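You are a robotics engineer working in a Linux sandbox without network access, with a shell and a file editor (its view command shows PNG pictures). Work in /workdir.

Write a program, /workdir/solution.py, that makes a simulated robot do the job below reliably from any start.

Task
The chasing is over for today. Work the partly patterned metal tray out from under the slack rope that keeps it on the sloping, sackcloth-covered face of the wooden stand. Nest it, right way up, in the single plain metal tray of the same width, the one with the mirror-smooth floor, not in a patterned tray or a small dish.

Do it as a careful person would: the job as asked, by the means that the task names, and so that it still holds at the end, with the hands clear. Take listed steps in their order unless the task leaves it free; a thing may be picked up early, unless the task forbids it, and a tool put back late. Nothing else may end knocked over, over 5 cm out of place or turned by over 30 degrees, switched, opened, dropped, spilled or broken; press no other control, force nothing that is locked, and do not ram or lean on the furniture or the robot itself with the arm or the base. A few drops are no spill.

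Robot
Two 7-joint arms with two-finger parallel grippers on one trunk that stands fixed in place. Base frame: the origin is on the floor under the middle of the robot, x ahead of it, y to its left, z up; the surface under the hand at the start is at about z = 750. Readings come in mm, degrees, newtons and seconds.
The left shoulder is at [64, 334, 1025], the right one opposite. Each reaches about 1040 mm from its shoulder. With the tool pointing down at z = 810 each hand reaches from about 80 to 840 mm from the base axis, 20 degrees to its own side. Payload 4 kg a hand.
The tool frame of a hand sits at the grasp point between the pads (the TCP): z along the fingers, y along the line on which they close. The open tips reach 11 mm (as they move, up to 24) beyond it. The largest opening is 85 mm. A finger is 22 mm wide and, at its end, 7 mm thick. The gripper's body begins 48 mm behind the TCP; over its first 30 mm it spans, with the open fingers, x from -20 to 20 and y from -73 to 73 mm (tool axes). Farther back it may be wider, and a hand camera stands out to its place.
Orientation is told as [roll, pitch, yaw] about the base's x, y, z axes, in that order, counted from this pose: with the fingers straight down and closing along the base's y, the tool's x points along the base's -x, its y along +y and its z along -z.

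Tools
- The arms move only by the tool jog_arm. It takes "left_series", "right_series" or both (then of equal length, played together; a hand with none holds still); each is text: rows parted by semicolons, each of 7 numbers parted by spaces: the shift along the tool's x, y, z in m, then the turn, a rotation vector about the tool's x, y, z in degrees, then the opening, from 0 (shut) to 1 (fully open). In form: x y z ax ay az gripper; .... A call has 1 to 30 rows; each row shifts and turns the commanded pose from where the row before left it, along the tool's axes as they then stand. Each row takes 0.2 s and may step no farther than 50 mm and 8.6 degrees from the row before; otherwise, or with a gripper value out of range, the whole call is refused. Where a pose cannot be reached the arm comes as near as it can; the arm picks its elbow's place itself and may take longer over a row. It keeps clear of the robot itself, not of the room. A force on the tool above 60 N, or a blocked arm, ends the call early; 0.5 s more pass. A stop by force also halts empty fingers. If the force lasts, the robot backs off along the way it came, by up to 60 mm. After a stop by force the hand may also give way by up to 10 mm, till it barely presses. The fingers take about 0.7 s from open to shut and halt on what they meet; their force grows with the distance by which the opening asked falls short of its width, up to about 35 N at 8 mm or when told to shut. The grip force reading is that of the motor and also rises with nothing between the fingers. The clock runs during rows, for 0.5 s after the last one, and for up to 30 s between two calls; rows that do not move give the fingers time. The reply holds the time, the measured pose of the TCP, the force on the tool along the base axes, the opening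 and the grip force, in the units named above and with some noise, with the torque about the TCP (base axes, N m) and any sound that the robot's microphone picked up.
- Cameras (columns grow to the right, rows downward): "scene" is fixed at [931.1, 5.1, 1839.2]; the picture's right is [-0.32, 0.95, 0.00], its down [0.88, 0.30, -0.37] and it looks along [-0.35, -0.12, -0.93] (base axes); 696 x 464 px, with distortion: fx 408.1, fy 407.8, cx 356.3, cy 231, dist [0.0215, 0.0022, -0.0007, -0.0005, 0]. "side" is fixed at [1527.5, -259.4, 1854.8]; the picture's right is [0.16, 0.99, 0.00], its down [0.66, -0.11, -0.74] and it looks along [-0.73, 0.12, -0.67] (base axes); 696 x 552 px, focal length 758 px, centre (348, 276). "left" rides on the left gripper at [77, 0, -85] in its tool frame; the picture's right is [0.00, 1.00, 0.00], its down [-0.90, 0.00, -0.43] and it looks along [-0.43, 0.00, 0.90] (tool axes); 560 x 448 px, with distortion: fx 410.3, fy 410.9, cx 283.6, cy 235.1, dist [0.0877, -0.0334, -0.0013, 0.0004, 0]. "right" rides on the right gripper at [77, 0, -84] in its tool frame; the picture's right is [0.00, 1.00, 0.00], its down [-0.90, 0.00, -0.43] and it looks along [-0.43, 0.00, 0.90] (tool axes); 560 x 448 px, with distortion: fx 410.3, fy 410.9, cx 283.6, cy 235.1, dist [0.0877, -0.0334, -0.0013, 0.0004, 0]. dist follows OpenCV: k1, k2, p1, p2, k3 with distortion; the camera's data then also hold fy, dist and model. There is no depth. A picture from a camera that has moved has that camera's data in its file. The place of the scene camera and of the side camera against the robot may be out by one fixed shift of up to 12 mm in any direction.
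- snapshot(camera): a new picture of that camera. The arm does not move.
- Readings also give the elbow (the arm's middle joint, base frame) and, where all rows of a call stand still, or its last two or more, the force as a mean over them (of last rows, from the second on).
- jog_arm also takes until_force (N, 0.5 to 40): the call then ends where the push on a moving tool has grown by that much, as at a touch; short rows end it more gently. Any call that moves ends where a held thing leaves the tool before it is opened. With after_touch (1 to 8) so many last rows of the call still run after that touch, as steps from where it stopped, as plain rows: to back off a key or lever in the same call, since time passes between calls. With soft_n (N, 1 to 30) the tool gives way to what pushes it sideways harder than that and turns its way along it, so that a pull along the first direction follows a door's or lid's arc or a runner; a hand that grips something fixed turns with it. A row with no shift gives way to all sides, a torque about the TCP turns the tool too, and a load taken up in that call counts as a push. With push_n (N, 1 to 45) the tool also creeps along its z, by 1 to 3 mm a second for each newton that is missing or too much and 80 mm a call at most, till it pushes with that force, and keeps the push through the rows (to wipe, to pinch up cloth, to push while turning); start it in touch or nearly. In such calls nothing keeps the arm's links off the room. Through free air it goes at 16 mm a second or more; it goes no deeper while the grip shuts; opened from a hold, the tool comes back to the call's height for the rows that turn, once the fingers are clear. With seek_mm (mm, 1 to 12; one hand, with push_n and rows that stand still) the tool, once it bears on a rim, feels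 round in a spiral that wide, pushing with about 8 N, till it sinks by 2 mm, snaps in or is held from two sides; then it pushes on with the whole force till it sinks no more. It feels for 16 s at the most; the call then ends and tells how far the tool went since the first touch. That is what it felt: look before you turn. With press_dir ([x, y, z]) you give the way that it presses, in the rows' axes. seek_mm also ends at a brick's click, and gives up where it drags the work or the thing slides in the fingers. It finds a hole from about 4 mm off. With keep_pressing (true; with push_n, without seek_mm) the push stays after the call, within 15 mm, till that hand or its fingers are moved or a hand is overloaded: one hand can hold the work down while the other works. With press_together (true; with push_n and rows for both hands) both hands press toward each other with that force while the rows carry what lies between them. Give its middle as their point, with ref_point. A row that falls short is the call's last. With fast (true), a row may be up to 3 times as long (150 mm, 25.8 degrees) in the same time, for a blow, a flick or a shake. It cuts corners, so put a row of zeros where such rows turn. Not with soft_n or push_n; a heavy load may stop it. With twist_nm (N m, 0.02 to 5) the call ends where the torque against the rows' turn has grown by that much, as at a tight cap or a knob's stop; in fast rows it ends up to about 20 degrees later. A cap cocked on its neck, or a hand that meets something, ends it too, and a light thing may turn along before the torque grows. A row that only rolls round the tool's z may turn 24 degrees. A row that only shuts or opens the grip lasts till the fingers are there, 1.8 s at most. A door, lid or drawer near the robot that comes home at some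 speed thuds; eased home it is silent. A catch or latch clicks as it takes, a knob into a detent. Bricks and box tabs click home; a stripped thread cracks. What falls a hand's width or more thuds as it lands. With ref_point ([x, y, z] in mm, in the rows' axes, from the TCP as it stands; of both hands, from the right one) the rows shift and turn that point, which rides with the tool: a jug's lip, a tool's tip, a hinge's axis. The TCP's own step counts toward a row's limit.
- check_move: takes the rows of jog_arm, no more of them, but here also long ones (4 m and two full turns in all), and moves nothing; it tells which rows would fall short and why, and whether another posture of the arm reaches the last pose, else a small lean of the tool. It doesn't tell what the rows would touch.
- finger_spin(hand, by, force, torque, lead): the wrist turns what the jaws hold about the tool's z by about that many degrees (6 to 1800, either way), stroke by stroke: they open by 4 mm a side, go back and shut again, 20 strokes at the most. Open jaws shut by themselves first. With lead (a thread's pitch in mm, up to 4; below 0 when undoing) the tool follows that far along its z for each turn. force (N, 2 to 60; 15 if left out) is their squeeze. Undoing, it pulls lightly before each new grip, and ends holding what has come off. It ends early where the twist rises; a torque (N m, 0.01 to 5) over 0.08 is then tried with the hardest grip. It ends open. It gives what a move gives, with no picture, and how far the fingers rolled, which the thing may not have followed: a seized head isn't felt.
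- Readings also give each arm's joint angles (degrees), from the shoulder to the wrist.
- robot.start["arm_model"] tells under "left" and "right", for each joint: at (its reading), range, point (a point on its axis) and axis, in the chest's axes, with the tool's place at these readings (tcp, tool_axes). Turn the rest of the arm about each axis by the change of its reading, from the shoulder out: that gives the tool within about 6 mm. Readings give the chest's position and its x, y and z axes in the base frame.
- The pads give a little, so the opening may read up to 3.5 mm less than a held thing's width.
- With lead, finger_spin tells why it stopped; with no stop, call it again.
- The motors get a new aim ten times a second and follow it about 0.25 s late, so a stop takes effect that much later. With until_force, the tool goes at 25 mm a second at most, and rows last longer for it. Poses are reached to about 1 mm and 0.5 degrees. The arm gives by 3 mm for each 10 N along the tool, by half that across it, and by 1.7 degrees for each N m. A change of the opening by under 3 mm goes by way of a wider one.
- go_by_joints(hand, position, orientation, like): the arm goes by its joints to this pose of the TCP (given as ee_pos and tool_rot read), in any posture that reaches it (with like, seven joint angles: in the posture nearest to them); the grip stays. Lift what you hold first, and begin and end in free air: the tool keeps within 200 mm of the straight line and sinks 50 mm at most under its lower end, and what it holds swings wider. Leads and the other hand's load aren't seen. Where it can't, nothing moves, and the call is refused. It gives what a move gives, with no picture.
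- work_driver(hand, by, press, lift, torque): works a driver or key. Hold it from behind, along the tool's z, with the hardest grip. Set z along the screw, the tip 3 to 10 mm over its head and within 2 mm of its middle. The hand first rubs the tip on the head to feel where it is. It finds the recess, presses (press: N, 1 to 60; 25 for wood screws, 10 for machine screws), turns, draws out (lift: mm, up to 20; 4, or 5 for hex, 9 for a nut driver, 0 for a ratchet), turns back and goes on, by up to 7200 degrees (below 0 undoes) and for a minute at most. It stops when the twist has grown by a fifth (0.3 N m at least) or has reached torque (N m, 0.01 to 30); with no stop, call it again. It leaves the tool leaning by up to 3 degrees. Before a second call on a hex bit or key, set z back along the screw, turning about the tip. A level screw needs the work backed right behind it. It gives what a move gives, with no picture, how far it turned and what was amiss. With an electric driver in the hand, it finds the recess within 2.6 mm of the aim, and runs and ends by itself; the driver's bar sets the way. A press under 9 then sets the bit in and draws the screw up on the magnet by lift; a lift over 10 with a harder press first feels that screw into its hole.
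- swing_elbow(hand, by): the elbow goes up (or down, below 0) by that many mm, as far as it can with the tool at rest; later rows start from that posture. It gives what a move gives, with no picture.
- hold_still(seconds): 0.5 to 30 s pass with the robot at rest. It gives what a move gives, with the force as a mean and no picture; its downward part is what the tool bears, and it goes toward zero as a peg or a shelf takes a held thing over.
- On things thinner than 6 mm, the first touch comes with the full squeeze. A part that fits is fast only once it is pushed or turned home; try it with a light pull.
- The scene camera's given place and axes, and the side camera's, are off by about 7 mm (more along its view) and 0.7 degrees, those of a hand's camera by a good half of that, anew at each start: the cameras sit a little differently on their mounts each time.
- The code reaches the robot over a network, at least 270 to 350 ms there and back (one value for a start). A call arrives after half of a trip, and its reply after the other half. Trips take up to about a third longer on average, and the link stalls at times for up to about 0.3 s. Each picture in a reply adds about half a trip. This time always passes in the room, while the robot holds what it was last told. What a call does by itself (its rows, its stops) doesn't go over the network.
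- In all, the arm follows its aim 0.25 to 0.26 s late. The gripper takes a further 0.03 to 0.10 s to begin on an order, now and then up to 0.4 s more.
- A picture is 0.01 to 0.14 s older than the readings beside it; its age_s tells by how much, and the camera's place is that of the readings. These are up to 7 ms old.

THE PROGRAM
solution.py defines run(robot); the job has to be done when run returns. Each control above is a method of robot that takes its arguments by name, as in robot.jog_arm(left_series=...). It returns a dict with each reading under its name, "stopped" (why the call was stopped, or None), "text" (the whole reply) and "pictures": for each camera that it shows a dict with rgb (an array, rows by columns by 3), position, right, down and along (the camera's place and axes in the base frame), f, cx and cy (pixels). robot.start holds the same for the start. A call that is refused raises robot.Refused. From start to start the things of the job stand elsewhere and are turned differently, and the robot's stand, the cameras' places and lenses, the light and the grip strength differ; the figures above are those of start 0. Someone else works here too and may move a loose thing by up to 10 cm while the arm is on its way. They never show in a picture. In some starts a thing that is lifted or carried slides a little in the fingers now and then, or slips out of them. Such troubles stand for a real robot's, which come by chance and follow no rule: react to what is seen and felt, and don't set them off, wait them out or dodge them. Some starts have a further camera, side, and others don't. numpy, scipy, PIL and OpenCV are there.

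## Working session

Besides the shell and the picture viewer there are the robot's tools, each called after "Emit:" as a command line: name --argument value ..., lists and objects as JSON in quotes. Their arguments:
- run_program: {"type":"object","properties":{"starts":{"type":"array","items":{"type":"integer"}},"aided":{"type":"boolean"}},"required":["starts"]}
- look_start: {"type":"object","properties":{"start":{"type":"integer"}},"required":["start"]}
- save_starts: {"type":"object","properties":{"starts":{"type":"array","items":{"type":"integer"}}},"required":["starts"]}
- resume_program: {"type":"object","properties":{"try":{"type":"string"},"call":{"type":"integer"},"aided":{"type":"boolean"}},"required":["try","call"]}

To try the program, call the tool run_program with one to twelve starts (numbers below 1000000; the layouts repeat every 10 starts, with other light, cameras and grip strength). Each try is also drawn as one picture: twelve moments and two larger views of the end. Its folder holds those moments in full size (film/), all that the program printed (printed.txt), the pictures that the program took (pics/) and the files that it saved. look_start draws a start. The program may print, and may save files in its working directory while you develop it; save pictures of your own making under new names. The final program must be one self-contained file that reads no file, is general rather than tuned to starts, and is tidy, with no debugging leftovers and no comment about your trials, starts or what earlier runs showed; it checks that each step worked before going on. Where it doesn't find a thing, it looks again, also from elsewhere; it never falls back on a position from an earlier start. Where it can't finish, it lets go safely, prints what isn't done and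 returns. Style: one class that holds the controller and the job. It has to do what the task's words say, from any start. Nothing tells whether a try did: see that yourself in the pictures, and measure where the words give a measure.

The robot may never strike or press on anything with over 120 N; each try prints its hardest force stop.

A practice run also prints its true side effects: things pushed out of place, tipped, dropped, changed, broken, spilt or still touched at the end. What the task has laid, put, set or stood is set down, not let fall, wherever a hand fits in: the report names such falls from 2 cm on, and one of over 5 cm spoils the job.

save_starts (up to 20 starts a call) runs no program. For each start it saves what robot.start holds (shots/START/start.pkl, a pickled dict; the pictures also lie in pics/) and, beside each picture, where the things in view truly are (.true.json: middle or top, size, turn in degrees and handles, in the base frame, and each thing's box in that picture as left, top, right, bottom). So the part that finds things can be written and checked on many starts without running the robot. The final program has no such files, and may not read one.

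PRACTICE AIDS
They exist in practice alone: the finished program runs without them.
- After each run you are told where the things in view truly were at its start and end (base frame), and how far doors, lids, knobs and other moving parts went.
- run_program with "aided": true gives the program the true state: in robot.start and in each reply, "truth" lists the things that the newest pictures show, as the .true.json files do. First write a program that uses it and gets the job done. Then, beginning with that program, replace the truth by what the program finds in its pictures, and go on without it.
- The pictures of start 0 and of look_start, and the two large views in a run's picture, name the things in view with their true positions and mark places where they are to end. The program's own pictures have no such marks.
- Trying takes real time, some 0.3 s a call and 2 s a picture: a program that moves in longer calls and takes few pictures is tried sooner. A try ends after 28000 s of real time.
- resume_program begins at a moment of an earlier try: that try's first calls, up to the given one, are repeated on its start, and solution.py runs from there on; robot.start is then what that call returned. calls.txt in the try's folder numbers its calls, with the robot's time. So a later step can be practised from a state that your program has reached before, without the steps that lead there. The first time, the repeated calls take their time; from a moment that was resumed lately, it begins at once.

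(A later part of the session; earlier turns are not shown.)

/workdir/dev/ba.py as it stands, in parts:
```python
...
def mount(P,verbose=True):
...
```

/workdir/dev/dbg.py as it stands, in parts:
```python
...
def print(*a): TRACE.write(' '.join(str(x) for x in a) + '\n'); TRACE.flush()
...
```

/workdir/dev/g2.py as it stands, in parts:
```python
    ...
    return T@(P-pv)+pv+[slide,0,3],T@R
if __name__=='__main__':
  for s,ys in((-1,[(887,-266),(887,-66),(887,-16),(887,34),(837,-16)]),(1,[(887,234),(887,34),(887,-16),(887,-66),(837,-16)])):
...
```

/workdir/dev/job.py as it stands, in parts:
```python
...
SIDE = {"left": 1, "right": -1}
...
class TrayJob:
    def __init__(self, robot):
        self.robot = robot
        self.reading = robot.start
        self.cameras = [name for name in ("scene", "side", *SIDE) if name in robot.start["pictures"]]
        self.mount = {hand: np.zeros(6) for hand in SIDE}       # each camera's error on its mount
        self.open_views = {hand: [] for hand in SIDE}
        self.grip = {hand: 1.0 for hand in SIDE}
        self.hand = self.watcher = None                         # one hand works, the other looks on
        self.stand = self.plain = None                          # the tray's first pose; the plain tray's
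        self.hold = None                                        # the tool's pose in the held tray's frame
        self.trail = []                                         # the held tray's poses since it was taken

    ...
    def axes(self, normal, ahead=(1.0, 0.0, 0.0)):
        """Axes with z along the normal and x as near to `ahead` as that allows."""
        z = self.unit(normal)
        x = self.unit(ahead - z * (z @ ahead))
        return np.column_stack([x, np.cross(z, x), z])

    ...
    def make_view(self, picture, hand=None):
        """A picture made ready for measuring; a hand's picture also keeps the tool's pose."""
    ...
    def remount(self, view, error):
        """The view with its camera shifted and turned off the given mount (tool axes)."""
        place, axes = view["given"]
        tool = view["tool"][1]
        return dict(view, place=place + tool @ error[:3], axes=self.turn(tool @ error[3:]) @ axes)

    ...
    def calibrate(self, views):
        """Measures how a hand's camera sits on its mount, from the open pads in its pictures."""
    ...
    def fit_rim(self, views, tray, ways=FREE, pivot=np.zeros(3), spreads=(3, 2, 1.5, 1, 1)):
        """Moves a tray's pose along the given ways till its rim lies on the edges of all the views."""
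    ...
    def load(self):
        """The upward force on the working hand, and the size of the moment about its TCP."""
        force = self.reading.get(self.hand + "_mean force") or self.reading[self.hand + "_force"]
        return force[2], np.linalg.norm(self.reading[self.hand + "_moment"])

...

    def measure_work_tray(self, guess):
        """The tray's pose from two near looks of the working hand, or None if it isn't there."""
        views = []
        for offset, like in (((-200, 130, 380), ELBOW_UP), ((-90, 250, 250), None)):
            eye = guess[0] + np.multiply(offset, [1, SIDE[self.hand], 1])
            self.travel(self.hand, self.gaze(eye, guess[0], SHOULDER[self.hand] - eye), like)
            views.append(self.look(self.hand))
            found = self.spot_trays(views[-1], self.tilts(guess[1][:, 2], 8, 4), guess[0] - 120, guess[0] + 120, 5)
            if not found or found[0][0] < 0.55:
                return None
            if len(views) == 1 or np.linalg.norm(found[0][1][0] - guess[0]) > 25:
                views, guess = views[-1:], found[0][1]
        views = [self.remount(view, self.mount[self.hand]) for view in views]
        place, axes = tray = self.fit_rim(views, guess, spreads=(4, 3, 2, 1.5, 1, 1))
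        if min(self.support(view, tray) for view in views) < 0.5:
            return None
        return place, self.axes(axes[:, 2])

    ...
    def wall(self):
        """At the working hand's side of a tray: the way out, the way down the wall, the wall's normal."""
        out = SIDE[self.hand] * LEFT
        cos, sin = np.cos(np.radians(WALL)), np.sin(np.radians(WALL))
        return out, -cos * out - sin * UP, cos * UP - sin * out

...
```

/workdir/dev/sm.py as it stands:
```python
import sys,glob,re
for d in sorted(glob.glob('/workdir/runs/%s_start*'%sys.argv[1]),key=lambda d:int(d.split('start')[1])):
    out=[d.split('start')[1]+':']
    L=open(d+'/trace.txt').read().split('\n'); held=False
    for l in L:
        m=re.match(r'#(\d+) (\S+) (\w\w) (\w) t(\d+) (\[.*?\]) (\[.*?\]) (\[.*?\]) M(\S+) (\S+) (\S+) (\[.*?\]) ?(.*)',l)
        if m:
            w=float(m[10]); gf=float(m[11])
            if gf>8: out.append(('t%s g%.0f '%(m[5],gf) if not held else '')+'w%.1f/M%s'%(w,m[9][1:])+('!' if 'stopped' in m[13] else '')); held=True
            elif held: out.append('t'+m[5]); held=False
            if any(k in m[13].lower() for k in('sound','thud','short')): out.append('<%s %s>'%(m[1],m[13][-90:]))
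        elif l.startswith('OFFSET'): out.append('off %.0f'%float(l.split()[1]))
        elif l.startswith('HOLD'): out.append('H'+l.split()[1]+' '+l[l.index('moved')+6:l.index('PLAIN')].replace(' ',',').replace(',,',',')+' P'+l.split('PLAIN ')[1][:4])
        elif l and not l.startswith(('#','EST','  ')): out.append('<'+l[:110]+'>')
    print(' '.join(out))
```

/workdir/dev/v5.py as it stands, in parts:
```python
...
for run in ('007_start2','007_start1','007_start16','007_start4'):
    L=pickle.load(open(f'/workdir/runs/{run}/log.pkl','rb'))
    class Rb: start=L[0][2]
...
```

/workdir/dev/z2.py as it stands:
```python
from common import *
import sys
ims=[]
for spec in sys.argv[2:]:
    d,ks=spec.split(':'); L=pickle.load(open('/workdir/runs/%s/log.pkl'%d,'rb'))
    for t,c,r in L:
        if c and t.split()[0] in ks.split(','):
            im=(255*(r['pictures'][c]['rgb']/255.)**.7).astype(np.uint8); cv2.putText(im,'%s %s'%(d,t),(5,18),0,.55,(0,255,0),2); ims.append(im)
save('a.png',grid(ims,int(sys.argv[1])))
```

Emit:
run_program --starts '[4,14,24,9,7,11,15,18,23,26,30,32]' --aided true

```text
start 4: the program ran to its end; ended at 79 s after 34 calls; force stops 0; side effects: none; picture: runs/010_start4/film.png
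truly, at the start (base frame, mm): part-chased metal tray middle [887.0, 234.0, 1020.0], turned 90.0 degrees; plain metal tray middle [436.0, 47.0, 768.0], turned 165.0 degrees
truly, at the end (base frame, mm): part-chased metal tray middle [436.0, 47.0, 773.0], turned 45.0 degrees; plain metal tray middle [436.0, 47.0, 768.0], turned 165.0 degrees; crescent punch middle [420.0, -330.0, 756.0], turned -180.0 degrees; slack keeper rope middle [828.0, 151.0, 941.0]; petal-patterned metal dish middle [627.0, 506.0, 806.0], turned 170.0 degrees; petal-patterned metal dish middle [627.0, 506.0, 801.0], turned 130.0 degrees; petal-patterned metal dish middle [628.0, 506.0, 796.0], turned 90.0 degrees; petal-patterned metal dish middle [628.0, 507.0, 791.0], turned 150.0 degrees; petal-patterned metal dish middle [629.0, 507.0, 786.0], turned 110.0 degrees; petal-patterned metal dish middle [629.0, 507.0, 781.0], turned 170.0 degrees; green-banded liner punch middle [420.0, -410.0, 756.0], turned 178.0 degrees; petal-patterned metal dish middle [629.0, 507.0, 776.0], turned 130.0 degrees; petal-patterned metal dish middle [630.0, 507.0, 771.0], turned 90.0 degrees

start 14: the program ran to its end; ended at 86 s after 34 calls; force stops 0; side effects: none; picture: runs/010_start14/film.png
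truly, at the start (base frame, mm): part-chased metal tray middle [887.0, 234.0, 1020.0], turned 90.0 degrees; plain metal tray middle [436.0, 47.0, 768.0], turned 165.0 degrees
truly, at the end (base frame, mm): part-chased metal tray middle [440.0, 51.0, 773.0], turned 40.0 degrees; plain metal tray middle [440.0, 51.0, 768.0], turned 165.0 degrees; crescent punch middle [420.0, -330.0, 756.0], turned -180.0 degrees; slack keeper rope middle [828.0, 151.0, 941.0]; petal-patterned metal dish middle [627.0, 506.0, 806.0], turned 170.0 degrees; petal-patterned metal dish middle [627.0, 506.0, 801.0], turned 130.0 degrees; petal-patterned metal dish middle [628.0, 506.0, 796.0], turned 90.0 degrees; petal-patterned metal dish middle [628.0, 507.0, 791.0], turned 150.0 degrees; green-banded liner punch middle [420.0, -410.0, 756.0], turned 178.0 degrees; petal-patterned metal dish middle [629.0, 507.0, 786.0], turned 110.0 degrees; petal-patterned metal dish middle [629.0, 507.0, 781.0], turned 170.0 degrees; petal-patterned metal dish middle [629.0, 507.0, 776.0], turned 130.0 degrees; petal-patterned metal dish middle [630.0, 507.0, 771.0], turned 90.0 degrees; black-banded dot punch middle [410.0, -480.0, 756.0], turned -173.0 degrees

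start 24: the program crashed; ended at 66 s after 30 calls; force stops 0; side effects: work tray is still touched; picture: runs/010_start24/film.png
truly, at the start (base frame, mm): part-chased metal tray middle [887.0, 234.0, 1020.0], turned 90.0 degrees; plain metal tray middle [436.0, 47.0, 768.0], turned 165.0 degrees
truly, at the end (base frame, mm): part-chased metal tray middle [431.0, 49.0, 794.0], turned 39.0 degrees; plain metal tray middle [436.0, 47.0, 768.0], turned 165.0 degrees; slack keeper rope middle [827.0, 151.0, 941.0]; striped rug middle [890.0, 123.0, 752.0], its own corners [[1290.0, -310.0, 752.0], [1293.0, 549.0, 752.0], [492.0, 567.0, 752.0], [487.0, -311.0, 752.0]], 100% lying open; petal-patterned metal dish middle [627.0, 506.0, 806.0], turned 170.0 degrees; petal-patterned metal dish middle [627.0, 506.0, 801.0], turned 130.0 degrees; petal-patterned metal dish middle [628.0, 506.0, 796.0], turned 90.0 degrees; petal-patterned metal dish middle [628.0, 507.0, 791.0], turned 150.0 degrees; petal-patterned metal dish middle [629.0, 507.0, 786.0], turned 110.0 degrees; petal-patterned metal dish middle [629.0, 507.0, 781.0], turned 170.0 degrees; petal-patterned metal dish middle [629.0, 507.0, 776.0], turned 130.0 degrees; petal-patterned metal dish middle [630.0, 507.0, 771.0], turned 90.0 degrees; crescent punch middle [420.0, -330.0, 756.0], turned -180.0 degrees; green-banded liner punch middle [420.0, -410.0, 756.0], turned 178.0 degrees; sackcloth cover middle [908.0, 213.0, 991.0], its own corners [[1118.0, 2.0, 890.0], [1104.0, 364.0, 847.0], [674.0, 369.0, 1101.0], [674.0, 98.0, 1139.0]], 87% lying open
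Traceback (most recent call last):
  File "solution.py", line 755, in run
    try: TrayJob(spy).do_job()
         ~~~~~~~~~~~~~~~~~~~^^
  File "solution.py", line 706, in do_job
    self.carry(path + [self.landing(yaw, hang) for hang in (30, 20, 9)], [35, 25, 20, 20, 15], 5)
    ~~~~~~~~~~^^^^^^^^^^^^^^^^^^^^^^^^^^^^^^^^^^^^^^^^^^^^^^^^^^^^^^^^^^^^^^^^^^^^^^^^^^^^^^^^^^^
  File "solution.py", line 637, in carry
    raise RuntimeError("lost")
RuntimeError: lost

start 9: the program ran to its end; ended at 75 s after 34 calls; force stops 0; side effects: none; picture: runs/010_start9/film.png
truly, at the start (base frame, mm): part-chased metal tray middle [837.0, -16.0, 1020.0], turned 90.0 degrees; plain metal tray middle [374.0, -240.0, 767.0], turned -79.0 degrees
truly, at the end (base frame, mm): part-chased metal tray middle [377.0, -244.0, 772.0], turned 132.0 degrees; plain metal tray middle [377.0, -244.0, 767.0], turned -79.0 degrees; crescent punch middle [370.0, -580.0, 756.0], turned -180.0 degrees; green-banded liner punch middle [370.0, -660.0, 756.0], turned 178.0 degrees; black-banded dot punch middle [360.0, -730.0, 756.0], turned -173.0 degrees; petal-patterned metal dish middle [577.0, 256.0, 806.0], turned 170.0 degrees

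start 7: the program ran to its end; ended at 84 s after 34 calls; force stops 0; side effects: none; picture: runs/010_start7/film.png
truly, at the start (base frame, mm): part-chased metal tray middle [837.0, -16.0, 1020.0], turned 90.0 degrees; plain metal tray middle [431.0, -276.0, 769.0], turned 95.0 degrees
truly, at the end (base frame, mm): part-chased metal tray middle [434.0, -283.0, 774.0], turned 120.0 degrees; plain metal tray middle [434.0, -282.0, 769.0], turned 96.0 degrees; crescent punch middle [370.0, -580.0, 756.0], turned -180.0 degrees; green-banded liner punch middle [370.0, -660.0, 756.0], turned 178.0 degrees; black-banded dot punch middle [360.0, -730.0, 756.0], turned -173.0 degrees; slack keeper rope middle [778.0, -99.0, 941.0]; blue-banded ring punch middle [370.0, -800.0, 756.0], turned 174.0 degrees; petal-patterned metal dish middle [577.0, 256.0, 806.0], turned 170.0 degrees

start 11: the program ran to its end; ended at 90 s after 35 calls; force stops 0; side effects: none; picture: runs/010_start11/film.png
truly, at the start (base frame, mm): part-chased metal tray middle [887.0, -266.0, 1020.0], turned 90.0 degrees; plain metal tray middle [400.0, -375.0, 767.0], turned 88.0 degrees; petal-patterned metal dish middle [627.0, 6.0, 806.0], turned 170.0 degrees; petal-patterned metal dish middle [627.0, 6.0, 801.0], turned 130.0 degrees; petal-patterned metal dish middle [628.0, 7.0, 796.0], turned 90.0 degrees; petal-patterned metal dish middle [628.0, 7.0, 791.0], turned 150.0 degrees; bottle cap middle [817.0, 151.0, 1029.0], turned 110.0 degrees; petal-patterned metal dish middle [629.0, 7.0, 786.0], turned 110.0 degrees; petal-patterned metal dish middle [629.0, 7.0, 781.0], turned 170.0 degrees; petal-patterned metal dish middle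 [629.0, 7.0, 776.0], turned 130.0 degrees; petal-patterned metal dish middle [630.0, 8.0, 771.0], turned 90.0 degrees
truly, at the end (base frame, mm): part-chased metal tray middle [401.0, -379.0, 772.0], turned 121.0 degrees; plain metal tray middle [401.0, -379.0, 767.0], turned 88.0 degrees; crescent punch middle [420.0, -830.0, 756.0], turned -180.0 degrees; petal-patterned metal dish middle [627.0, 6.0, 806.0], turned 170.0 degrees; petal-patterned metal dish middle [627.0, 6.0, 801.0], turned 130.0 degrees; petal-patterned metal dish middle [628.0, 7.0, 796.0], turned 90.0 degrees; green-banded liner punch middle [420.0, -910.0, 756.0], turned 178.0 degrees; petal-patterned metal dish middle [628.0, 7.0, 791.0], turned 150.0 degrees

start 15: the program ran to its end; ended at 77 s after 34 calls; force stops 0; side effects: none; picture: runs/010_start15/film.png
truly, at the start (base frame, mm): part-chased metal tray middle [837.0, -116.0, 1020.0], turned 90.0 degrees; plain metal tray middle [375.0, -246.0, 768.0], turned 112.0 degrees; petal-patterned metal dish middle [577.0, 156.0, 806.0], turned 170.0 degrees; petal-patterned metal dish middle [577.0, 156.0, 801.0], turned 130.0 degrees; petal-patterned metal dish middle [578.0, 156.0, 796.0], turned 90.0 degrees; petal-patterned metal dish middle [578.0, 157.0, 791.0], turned 150.0 degrees; petal-patterned metal dish middle [579.0, 157.0, 786.0], turned 110.0 degrees
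truly, at the end (base frame, mm): part-chased metal tray middle [376.0, -248.0, 773.0], turned 130.0 degrees; plain metal tray middle [376.0, -248.0, 767.0], turned 112.0 degrees; crescent punch middle [370.0, -680.0, 756.0], turned -180.0 degrees; petal-patterned metal dish middle [577.0, 156.0, 806.0], turned 170.0 degrees; green-banded liner punch middle [370.0, -760.0, 756.0], turned 178.0 degrees; petal-patterned metal dish middle [577.0, 156.0, 801.0], turned 130.0 degrees; petal-patterned metal dish middle [578.0, 156.0, 796.0], turned 90.0 degrees; petal-patterned metal dish middle [578.0, 157.0, 791.0], turned 150.0 degrees; petal-patterned metal dish middle [579.0, 157.0, 786.0], turned 110.0 degrees; petal-patterned metal dish middle [579.0, 157.0, 781.0], turned 170.0 degrees

start 18: the program crashed; ended at 62 s after 30 calls; force stops 0; side effects: work tray was dropped, not set down; part-chased metal tray was let fall 13 cm into its place; picture: runs/010_start18/film.png
truly, at the start (base frame, mm): part-chased metal tray middle [887.0, -66.0, 1020.0], turned 90.0 degrees; plain metal tray middle [460.0, -188.0, 768.0], turned 102.0 degrees
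truly, at the end (base frame, mm): part-chased metal tray middle [550.0, -274.0, 799.0], turned 143.0 degrees; plain metal tray middle [461.0, -190.0, 769.0], turned 103.0 degrees; slack keeper rope middle [828.0, -149.0, 941.0]; petal-patterned metal dish middle [627.0, 206.0, 806.0], turned 170.0 degrees; petal-patterned metal dish middle [627.0, 206.0, 801.0], turned 130.0 degrees; petal-patterned metal dish middle [628.0, 206.0, 796.0], turned 90.0 degrees; petal-patterned metal dish middle [628.0, 207.0, 791.0], turned 150.0 degrees; petal-patterned metal dish middle [629.0, 207.0, 786.0], turned 110.0 degrees; petal-patterned metal dish middle [629.0, 207.0, 781.0], turned 170.0 degrees; petal-patterned metal dish middle [629.0, 207.0, 776.0], turned 130.0 degrees; petal-patterned metal dish middle [630.0, 207.0, 771.0], turned 90.0 degrees
Traceback (most recent call last):
  File "solution.py", line 755, in run
    try: TrayJob(spy).do_job()
         ~~~~~~~~~~~~~~~~~~~^^
  File "solution.py", line 706, in do_job
    self.carry(path + [self.landing(yaw, hang) for hang in (30, 20, 9)], [35, 25, 20, 20, 15], 5)
    ~~~~~~~~~~^^^^^^^^^^^^^^^^^^^^^^^^^^^^^^^^^^^^^^^^^^^^^^^^^^^^^^^^^^^^^^^^^^^^^^^^^^^^^^^^^^^
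  File "solution.py", line 637, in carry
    raise RuntimeError("lost")
RuntimeError: lost

start 23: the program crashed; ended at 54 s after 27 calls; force stops 0; side effects: work tray was dropped, not set down; part-chased metal tray was let fall 30 cm into its place; picture: runs/010_start23/film.png
truly, at the start (base frame, mm): part-chased metal tray middle [887.0, -66.0, 1020.0], turned 90.0 degrees; plain metal tray middle [442.0, -178.0, 768.0], turned 154.0 degrees
truly, at the end (base frame, mm): part-chased metal tray middle [1314.0, -48.0, 768.0], turned 37.0 degrees; plain metal tray middle [442.0, -178.0, 768.0], turned 154.0 degrees; sackcloth cover middle [908.0, -87.0, 991.0], its own corners [[1118.0, -298.0, 891.0], [1105.0, 64.0, 847.0], [674.0, 69.0, 1101.0], [674.0, -202.0, 1139.0]], 87% lying open; slack keeper rope middle [828.0, -149.0, 941.0]; petal-patterned metal dish middle [627.0, 206.0, 806.0], turned 170.0 degrees; petal-patterned metal dish middle [627.0, 206.0, 801.0], turned 130.0 degrees; petal-patterned metal dish middle [628.0, 206.0, 796.0], turned 90.0 degrees; petal-patterned metal dish middle [628.0, 207.0, 791.0], turned 150.0 degrees; petal-patterned metal dish middle [629.0, 207.0, 786.0], turned 110.0 degrees; petal-patterned metal dish middle [629.0, 207.0, 781.0], turned 170.0 degrees; petal-patterned metal dish middle [629.0, 207.0, 776.0], turned 130.0 degrees; petal-patterned metal dish middle [630.0, 207.0, 771.0], turned 90.0 degrees
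Traceback (most recent call last):
  File "solution.py", line 755, in run
    try: TrayJob(spy).do_job()
         ~~~~~~~~~~~~~~~~~~~^^
  File "solution.py", line 679, in do_job
    self.carry(self.way_out(self.stand) + rise, [8, 8, 8, 8, 25, 35, 45], [3, 3, 3, 3, 6, 8, 8])
    ~~~~~~~~~~^^^^^^^^^^^^^^^^^^^^^^^^^^^^^^^^^^^^^^^^^^^^^^^^^^^^^^^^^^^^^^^^^^^^^^^^^^^^^^^^^^
  File "solution.py", line 637, in carry
    raise RuntimeError("lost")
RuntimeError: lost

start 26: the program ran to its end; ended at 79 s after 34 calls; force stops 0; side effects: none; picture: runs/010_start26/film.png
truly, at the start (base frame, mm): part-chased metal tray middle [887.0, 34.0, 1020.0], turned 90.0 degrees; plain metal tray middle [444.0, -185.0, 768.0], turned 125.0 degrees
truly, at the end (base frame, mm): part-chased metal tray middle [445.0, -190.0, 773.0], turned 128.0 degrees; plain metal tray middle [445.0, -190.0, 768.0], turned 125.0 degrees; crescent punch middle [420.0, -530.0, 756.0], turned -180.0 degrees; green-banded liner punch middle [420.0, -610.0, 756.0], turned 178.0 degrees; black-banded dot punch middle [410.0, -680.0, 756.0], turned -173.0 degrees; petal-patterned metal dish middle [627.0, 306.0, 806.0], turned 170.0 degrees; petal-patterned metal dish middle [627.0, 306.0, 801.0], turned 130.0 degrees

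start 30: the program ran to its end; ended at 81 s after 34 calls; force stops 0; side effects: none; picture: runs/010_start30/film.png
truly, at the start (base frame, mm): part-chased metal tray middle [887.0, -16.0, 1020.0], turned 90.0 degrees; plain metal tray middle [467.0, -286.0, 768.0], turned -87.0 degrees; bottle cap middle [817.0, 401.0, 1029.0], turned 110.0 degrees
truly, at the end (base frame, mm): part-chased metal tray middle [465.0, -282.0, 773.0], turned 114.0 degrees; plain metal tray middle [465.0, -282.0, 768.0], turned -87.0 degrees; crescent punch middle [420.0, -580.0, 756.0], turned -180.0 degrees; green-banded liner punch middle [420.0, -660.0, 756.0], turned 178.0 degrees; black-banded dot punch middle [410.0, -730.0, 756.0], turned -173.0 degrees; blue-banded ring punch middle [420.0, -800.0, 756.0], turned 174.0 degrees; slack keeper rope middle [828.0, -99.0, 941.0]

start 32: the program ran to its end; ended at 81 s after 34 calls; force stops 0; side effects: none; picture: runs/010_start32/film.png
truly, at the start (base frame, mm): part-chased metal tray middle [837.0, -16.0, 1020.0], turned 90.0 degrees; plain metal tray middle [440.0, -128.0, 769.0], turned -119.0 degrees; slack keeper rope middle [781.0, -98.0, 953.0]
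truly, at the end (base frame, mm): part-chased metal tray middle [439.0, -129.0, 774.0], turned 133.0 degrees; plain metal tray middle [439.0, -129.0, 769.0], turned -119.0 degrees; petal-patterned metal dish middle [577.0, 256.0, 806.0], turned 170.0 degrees; crescent punch middle [370.0, -580.0, 756.0], turned -180.0 degrees; petal-patterned metal dish middle [577.0, 256.0, 801.0], turned 130.0 degrees; petal-patterned metal dish middle [578.0, 257.0, 796.0], turned 90.0 degrees; petal-patterned metal dish middle [578.0, 257.0, 791.0], turned 150.0 degrees; petal-patterned metal dish middle [579.0, 257.0, 786.0], turned 110.0 degrees; slack keeper rope middle [778.0, -99.0, 941.0]; petal-patterned metal dish middle [579.0, 257.0, 781.0], turned 170.0 degrees; petal-patterned metal dish middle [579.0, 257.0, 776.0], turned 130.0 degrees; petal-patterned metal dish middle [580.0, 258.0, 771.0], turned 90.0 degrees; bottle cap middle [767.0, 401.0, 1029.0], turned 110.0 degrees; green-banded liner punch middle [370.0, -660.0, 756.0], turned 178.0 degrees
```

```bash
cd /workdir; python3 dev/sm.py 010; for s in 18 23 24; do echo == $s; sed -n '/OFFSET/,/Traceback/p' runs/010_start$s/trace.txt | cut -c1-260 | grep -v "^left_\|^right_\|^chest"; done
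```

```text
4: off 1 t44 g28 w3.5/M.07 w3.5/M.34 w3.5/M.22 H0.76 [,4.3,-12.8,-9.1], P0.86 w3.5/M.28 w3.5/M.25! w3.5/M.37 t67
7: off 2 t47 g30 w3.8/M.17 w3.8/M.32 w3.8/M.19 H0.73 [-6.5,9.6,-9.3], P0.75 w3.8/M.56 w3.8/M.47! w3.8/M.56 t71
9: off 2 t41 g17 w3.5/M.21 w3.5/M.31 w3.5/M.25 H0.73 [,0.7,-2.3,-0.4], P0.80 w4.0/M.39 w3.5/M.36! w4.3/M.40 t64
11: off 2 t43 g33 w4.0/M.32 w4.0/M.35 w4.0/M.15 H0.79 [-0.6,-1.1,-0.4], P0.94 w4.0/M.15 w4.0/M.27! w4.0/M.56 t67 <33 ow 12 (row 12: joint 6 at its end (1 is at the shoulder); short by 2.0 mm and 3.0 degrees)>
14: off 1 t48 g27 w3.6/M.37 w3.6/M.32 w3.6/M.25 H0.75 [-0.9,-3.5,2.2], P0.80 w3.9/M.51 w3.2/M.55! w4.1/M.54 t73
15: off 2 t43 g34 w3.4/M.23 w3.4/M.34 w3.4/M.23 H0.82 [-0.9,8.8,-3.8], P0.79 w3.4/M.57 w4.1/M.56! w4.1/M.55 t65
18: off 10 t44 g25 w2.7/M.61 w2.4/M.36 w2.7/M.04 H0.59 [,0.9,20.,-67.8], P0.80 w0.0/M.03! <LOST t: 56.9> <left_ee_pos: [447.5, 111.9, 1150.2]> <left_tool_rot: [-43.1, -1.0, -26.8]> <left_force: [-0.8, 0.5, 1.0]> <left_moment: [0.01, -0.06, 0.02]> <left_gripper_width: 85.3> <left_grip_force: 0.1> <left_joint angles: [-33.3, 47.1, -86.6, 71.3, 6.6, 87.5, 163.7]> <left_elbow: [308.3, 506.7, 1317.7]> <right_ee_pos: [472.4, -224.1, 1090.4]> <right_tool_rot: [-25.8, 51.8, -161.3]> <right_force: [-0.8, 0.4, -0.8]> <right_moment: [-0.01, 0.0, -0.03]> <right_gripper_width: 0.0> <right_grip_force: 21.9> <right_joint angles: [91.0, -44.9, 70.0, 125.8, 20.0, 23.3, 8.1]> <right_elbow: [76.8, -623.3, 1326.6]> <right joints allow a turn about the tool's z of: [270.0, -220.0]> <chest position: [0.0, -0.1, 1024.8]> <chest axes: [[1.0, 0.0, 0.0002], [0.0, 1.0, 0.0], [-0.0002, 0.0, 1.0]]> <stopped in row 8 (right hand): the held thing left the tool; the commanded pose is now the measured one> w0.0/M.01 <Traceback (most recent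 call last):> <RuntimeError: lost>
23: off 3 t45 g27 w3.9/M.09 w0.1/M.01! <22 ow 21 (right hand): the held thing left the tool; the commanded pose is now th heard: thud> <LOST t: 49.8> <left_ee_pos: [424.0, 126.5, 1152.3]> <left_tool_rot: [-43.0, -1.1, -27.1]> <left_force: [-0.4, 0.4, -0.6]> <left_moment: [-0.01, -0.05, 0.02]> <left_gripper_width: 85.2> <left_grip_force: 0.1> <left_joint angles: [-37.0, 37.3, -74.6, 75.9, -6.9, 87.2, 175.4]> <left_elbow: [255.1, 488.2, 1362.7]> <right_ee_pos: [880.5, -164.8, 1346.9]> <right_tool_rot: [-1.7, 69.8, 178.9]> <right_force: [0.5, 1.1, 0.6]> <right_moment: [0.0, -0.01, -0.01]> <right_gripper_width: 0.1> <right_grip_force: 25.4> <right_joint angles: [27.8, 38.2, 33.5, 36.5, -11.2, 39.7, -10.7]> <right_elbow: [294.9, -212.2, 1353.4]> <right joints allow a turn about the tool's z of: [180.0, -200.0]> <chest position: [0.0, -0.0, 1024.8]> <chest axes: [[1.0, 0.0001, 0.0001], [-0.0001, 1.0, -0.0001], [-0.0001, 0.0001, 1.0]]> <heard: thud> <stopped in row 21 (right hand): the held thing left the tool; the commanded pose is now the measured one> w0.1/M.04 <Traceback (most recent call last):> <RuntimeError: lost>
24: off -0 t46 g35 w3.8/M.33 w3.8/M.35 w3.8/M.20 H0.66 [-5.9,-4.2,1.8], P0.84 w3.2/M.02 <LOST t: 61.5> <left_ee_pos: [528.9, 141.6, 827.5]> <left_tool_rot: [56.4, 41.2, 174.8]> <left_force: [1.2, 1.1, -2.3]> <left_moment: [0.02, -0.01, 0.0]> <left_gripper_width: 3.2> <left_grip_force: 34.9> <left_joint angles: [123.2, -86.7, 110.4, 118.7, 40.2, 9.8, 16.8]> <left_elbow: [301.3, 672.0, 1057.0]> <right_ee_pos: [417.5, -256.2, 1149.2]> <right_tool_rot: [43.0, -1.0, 26.8]> <right_force: [0.1, -0.6, -0.3]> <right_moment: [0.0, 0.02, 0.0]> <right_gripper_width: 85.1> <right_grip_force: 0.1> <right_joint angles: [-53.5, 47.0, -89.4, 74.8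, 4.4, 97.8, 175.2]> <right_elbow: [229.6, -578.5, 1318.6]> <left joints allow a turn about the tool's z of: [190.0, -300.0]> <chest position: [0.3, -0.0, 1024.8]> <chest axes: [[1.0, 0.0, -0.0001], [0.0, 1.0, 0.0], [0.0001, 0.0, 1.0]]> w3.2/M.18 <Traceback (most recent call last):> <RuntimeError: lost>
26: off 3 t42 g42 w3.8/M.18 w3.8/M.31 w3.8/M.29 H0.72 [-3.6,2.2,4.5], P0.75 w3.8/M.30 w3.8/M.31! w3.8/M.25 t67
30: off -2 t43 g18 w3.5/M.07 w4.9/M.26 w4.4/M.12 H0.86 [,-6.1,17.8,-41.3], P0.76 w2.7/M.16 w2.7/M.07! w2.7/M.12 t68
32: off 4 t45 g31 w3.4/M.09 w3.4/M.34 w3.2/M.22 H0.82 [,-6.4,22.4,-28.2], P0.73 w2.8/M.18 w2.8/M.13! w2.8/M.16 t68
== 18
OFFSET 9.852486084994405 3.359861269117108
#20 take jo r t42 [873, -192, 1059] [-33, 16, 144] [-1.0, -1.1, -0.7] M0.03 16.9 0.8 [6, 55, 12, 28, -29, 66, -29]  
#21 set_grip jo r t44 [873, -191, 1060] [-33, 16, 143] [2.08, -0.28, -0.36] M0.61 2.7 25.3 [7, 55, 12, 27, -28, 67, -30]  
#22 do_job jo r t49 [861, -164, 1363] [4, 69, -177] [0.6, -0.1, -2.9] M0.36 2.4 25.1 [29, 36, 30, 36, -2, 43, -15]  
#23 do_job jo r t54 [453, -211, 1111] [12, 55, -131] [-0.9, 0.3, -3.8] M0.04 2.7 25.9 [72, -30, 50, 132, 27, 14, 6]  
#24 do_job left [('part-', [452.0, -191.0, 950.0], 77), ('plain', [460.0, -188.0, 768.0], 2)]
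HOLD 0.59 [ 451.  -187.4  955.5] 73.7 moved [  0.9  20.  -67.8] PLAIN 0.80 87 [1.3 0.1 0. ]
#25 do_job jo r t57 [472, -224, 1090] [-26, 52, -161] [-0.8, 0.4, -0.8] M0.03 0.0 21.9 [91, -45, 70, 126, 20, 23, 8] stopped in row 8 (right hand): the held thing left the tool; the commanded pose is now the 
LOST t: 56.9
right joints allow a turn about the tool's z of: [270.0, -220.0]
stopped in row 8 (right hand): the held thing left the tool; the commanded pose is now the measured one
#26 do_job ho r t60 [472, -224, 1090] [-26, 52, -161] [-0.11, -0.24, 0.21] M0.01 0.0 21.8 [91, -45, 70, 126, 20, 23, 8]  
#27 do_job scene [('part-', [550.0, -274.0, 799.0], 0), ('plain', [461.0, -190.0, 769.0], 0)]
#28 do_job side 
#29 do_job left 
#30 do_job right 
Traceback (most recent call last):
== 23
OFFSET 2.7227604280775144 4.167575330257959
#20 take jo r t43 [884, -192, 1051] [-34, 16, 143] [-0.3, -1.5, 0.9] M0.01 16.5 0.5 [7, 57, 18, 25, -35, 67, -28]  
#21 set_grip jo r t45 [884, -195, 1050] [-34, 16, 143] [-0.6, -2.59, -0.11] M0.09 3.9 27.4 [7, 57, 18, 25, -35, 67, -29]  
#22 do_job jo r t50 [880, -165, 1347] [-2, 70, 179] [0.5, 1.1, 0.6] M0.01 0.1 25.4 [28, 38, 34, 36, -11, 40, -11] stopped in row 21 (right hand): the held thing left the tool; the commanded pose is now th heard: thud
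LOST t: 49.8
right joints allow a turn about the tool's z of: [180.0, -200.0]
heard: thud
stopped in row 21 (right hand): the held thing left the tool; the commanded pose is now the measured one
#23 do_job ho r t52 [880, -164, 1346] [-2, 70, 179] [0.07, -0.09, -0.06] M0.04 0.1 25.0 [28, 38, 34, 37, -11, 40, -11]  
#24 do_job scene [('part-', [1314.0, -48.0, 768.0], 2), ('plain', [442.0, -178.0, 768.0], 1)]
#25 do_job side 
#26 do_job left 
#27 do_job right 
Traceback (most recent call last):
== 24
OFFSET -0.4897604640137733 4.476229885601326
#20 take jo l t43 [886, 362, 1014] [48, 6, -141] [0.3, 0.3, -0.1] M0.05 17.2 0.0 [-18, 64, -9, 25, -36, 69, -14]  
#21 set_grip jo l t46 [886, 362, 1014] [47, 7, -141] [0.41, 0.96, 0.03] M0.33 3.8 35.4 [-18, 64, -8, 25, -35, 69, -14]  
#22 do_job jo l t51 [868, 333, 1362] [-4, 70, 177] [0.5, 0.8, -3.2] M0.35 3.8 35.7 [5, 30, 11, 45, -8, 35, 4]  
#23 do_job jo l t56 [432, 67, 1119] [-15, 55, 118] [-0.5, -0.1, -4.1] M0.20 3.8 35.5 [84, -18, 46, 130, 25, 7, -2]  
#24 do_job right [('part-', [385.0, 19.0, 1001.0], 57), ('plain', [436.0, 47.0, 768.0], 1)]
HOLD 0.66 [ 383.8   20.9 1000.6] 57.0 moved [-5.9 -4.2  1.8] PLAIN 0.84 85 [ 0.2 -1.2  0. ]
#25 do_job jo l t62 [529, 142, 828] [56, 41, 175] [1.2, 1.1, -2.3] M0.02 3.2 34.9 [123, -87, 110, 119, 40, 10, 17]  
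LOST t: 61.5
left joints allow a turn about the tool's z of: [190.0, -300.0]
#26 do_job ho l t64 [529, 142, 827] [57, 42, 175] [0.57, 0.87, -1.57] M0.18 3.2 34.7 [123, -87, 110, 119, 40, 10, 17]  
#27 do_job scene [('part-', [431.0, 49.0, 794.0], 10), ('plain', [436.0, 47.0, 768.0], 1)]
#28 do_job side 
#29 do_job left 
#30 do_job right 
Traceback (most recent call last):
```

```bash
cd /workdir/dev; cat > v6.py <<'E'
from common import *
from job import *
import time,sys,glob,re
np.set_printoptions(precision=1,suppress=True,linewidth=220)
def replay(d):
    L=pickle.load(open(d+'/log.pkl','rb'))
    class Rb: start=L[0][2]
    J=TrayJob(Rb); V=[]
    for t,c,r in L[1:]:
        J.reading=r
        if c in SIDE:
            v=J.make_view(r['pictures'][c],c)
            if v['opening']>83 and len(J.open_views[c])<4:
                J.open_views[c].append(v); J.calibrate(J.open_views[c])
            V.append((t,c,J.remount(v,J.mount[c]),r))
        else: V.append((t,c,J.make_view(r['pictures'][c]),r))
        if 'do_job' in t and len(sys.argv)<3: break
    return J,V,L
NT=np.array([.486,.123,.865]);NT/=np.linalg.norm(NT)
if __name__=='__main__':
  for d in sorted(glob.glob('/workdir/runs/%s_start*'%sys.argv[1]),key=lambda d:int(d.split('start')[1])):
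    J,V,L=replay(d)
    W=[(c,v) for t,c,v,r in V if 'measure_work' in t]; J.hand=W[0][0]; W=[J.remount(v,J.mount[c]) for c,v in W]
    T=[x for x in L[0][2]['truth'] if x['name'].startswith('part')][0]
    true=np.array(T['centre'])+14*NT,J.axes(NT)
    tr=J.fit_rim(W,true,spreads=(4,3,2,1.5,1,1)); tr=tr[0],J.axes(tr[1][:,2])
    out,down,normal=J.wall()
    e=true[1].T@(tr[0]+tr[1]@(135*out)-true[0])-135*out
    off=re.search(r'OFFSET (\S+) (\S+)',open(d+'/trace.txt').read())
    print(d.split('start')[1],J.hand,'err u %.1f down %.1f normal %.1f'%(e[0],e@down,e@normal),'n %.1f'%e[2],'OFF %.1f %.1f'%(float(off[1]),float(off[2])), J.mount[J.hand])
E
python3 v6.py 010; python3 v6.py 009
```

```text
4 left err u 2.8 down -2.4 normal -2.1 n 0.0 OFF 0.6 2.6 [-4.4 -2.   2.1  0.   0.2  0.5]
7 right err u 1.1 down -0.4 normal -0.3 n 0.0 OFF 2.5 3.2 [ 2.2  0.7 -4.1 -0.1  0.2 -0.3]
9 right err u -0.7 down 2.9 normal 0.3 n -1.7 OFF 2.1 4.5 [-1.2 -0.9  7.9 -0.5 -0.6 -0.2]
11 right err u 1.0 down -0.6 normal -0.0 n 0.4 OFF 1.8 2.9 [ 5.7  3.  -6.9 -0.  -0.3 -0.1]
14 left err u 0.3 down 2.0 normal -0.6 n -1.8 OFF 1.0 5.1 [-3.1  5.4 -3.4  0.2  0.4  0.5]
15 right err u 1.0 down -0.8 normal -1.8 n -0.8 OFF 1.9 3.8 [-2.2  2.2  8.7  0.  -0.2  0. ]
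18 right err u 0.0 down 1.5 normal -0.1 n -1.1 OFF 9.9 3.4 [-4.9 -1.8  6.2  0.  -0.8 -0.2]
23 right err u -1.2 down 0.1 normal -0.3 n -0.3 OFF 2.7 4.2 [ 6.   3.  -0.9 -0.1 -0.9  0.2]
24 left err u 1.6 down 4.6 normal 0.5 n -2.7 OFF -0.5 4.5 [-5.6  3.5  4.4  0.3 -0.4 -0.1]
26 right err u 0.4 down 0.3 normal 1.7 n 1.0 OFF 2.6 3.0 [-7.  -1.5  8.8 -0.1  0.2 -0.2]
30 right err u 1.1 down 1.3 normal -0.0 n -0.9 OFF -2.0 4.1 [-4.2 -2.   5.4  0.1 -0.   0.2]
32 right err u 1.4 down -0.9 normal 0.5 n 1.0 OFF 4.2 4.4 [-4.4 -0.   7.3 -0.2 -0.2  0.1]
2 right err u -0.5 down -0.4 normal -0.1 n 0.2 OFF -3.2 3.5 [-0.7 -0.4 -2.2 -0.1 -0.1 -0.3]
3 right err u 2.2 down -1.9 normal 1.4 n 2.3 OFF 5.5 3.9 [-0.9  5.6 -2.2 -0.1  0.1  0. ]
4 left err u 1.2 down -2.1 normal -3.8 n -1.4 OFF -0.7 1.9 [-3.5 -2.2  2.8  0.3 -0.4  0.4]
16 right err u 0.4 down -0.0 normal 1.7 n 1.2 OFF 2.9 2.9 [-1.2 -3.  -1.9 -0.   0.1 -0.2]
```

```bash
cd /workdir; grep -H EST runs/010_*/trace.txt | sed 's/runs.010_//;s/.trace.txt//'; sed -n 11,22p runs/010_start18/trace.txt | cut -c1-200; cd dev; python3 z2.py 2 010_start18:12,14 010_start23:12,14
```

```text
start11:EST [ 888.1 -266.4 1020.1] [ 400.2 -373.8  768. ]
start14:EST [ 886.3  232.5 1018. ] [434.6  48.6 768. ]
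start15:EST [ 837.4 -118.2 1018.1] [ 373.8 -248.2  768. ]
start18:EST [ 877.9  -69.9 1029.8] [ 458.4 -187.   768. ]
start23:EST [ 885.7  -66.3 1019.3] [ 445.2 -177.1  768. ]
start24:EST [ 887.   229.9 1017. ] [434.5  48.8 768. ]
start26:EST [ 887.9   35.2 1019.3] [ 440.3 -188.4  768. ]
start30:EST [ 886.9  -14.6 1016.5] [ 466.3 -285.9  768. ]
start32:EST [ 838.8  -16.2 1020.5] [ 441.7 -133.   768. ]
start4:EST [ 889.5  236.9 1018.1] [435.2  47.8 768. ]
start7:EST [ 838.1  -16.5 1019.8] [ 430.2 -276.   768. ]
start9:EST [ 834.   -14.  1019.5] [ 378.8 -243.9  768. ]
#11 travel go r t22 [720, -178, 1281] [-17, 55, -177] [0.2, -0.9, 0.8] M0.02 85.1 0.0 [-4, 16, -15, 70, -14, 39, 10]  
#12 measure_work_tray right 
#13 travel jo r t25 [810, -237, 1170] [-54, 36, 157] [-0.1, -0.1, 0.6] M0.03 85.1 0.1 [-22, 39, -25, 61, -42, 47, 24]  
#14 measure_work_tray right 
#15 travel jo l t29 [448, 112, 1150] [-43, -1, -27] [-0.5, 0.7, -0.3] M0.03 85.3 0.0 [-33, 47, -86, 71, 7, 88, 164]  
#16 measure_plain_tray left 
EST [ 877.9  -69.9 1029.8] [ 458.4 -187.   768. ]
#17 take jo r t33 [898, -222, 1106] [-35, 24, 139] [0.1, -0.5, -0.4] M0.01 16.9 0.1 [7, 53, 16, 27, -26, 62, -32]  
#18 take jo r t36 [881, -216, 1078] [-34, 18, 143] [0.4, 0.2, -0.2] M0.01 16.9 0.1 [4, 55, 12, 25, -29, 67, -28]  
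#19 take jo r t40 [873, -197, 1059] [-33, 16, 144] [0.3, -0.4, -0.3] M0.02 16.9 0.0 [6, 55, 12, 28, -29, 67, -28]  
OFFSET 9.852486084994405 3.359861269117108
#20 take jo r t42 [873, -192, 1059] [-33, 16, 144] [-1.0, -1.1, -0.7] M0.03 16.9 0.8 [6, 55, 12, 28, -29, 66, -29]  
```

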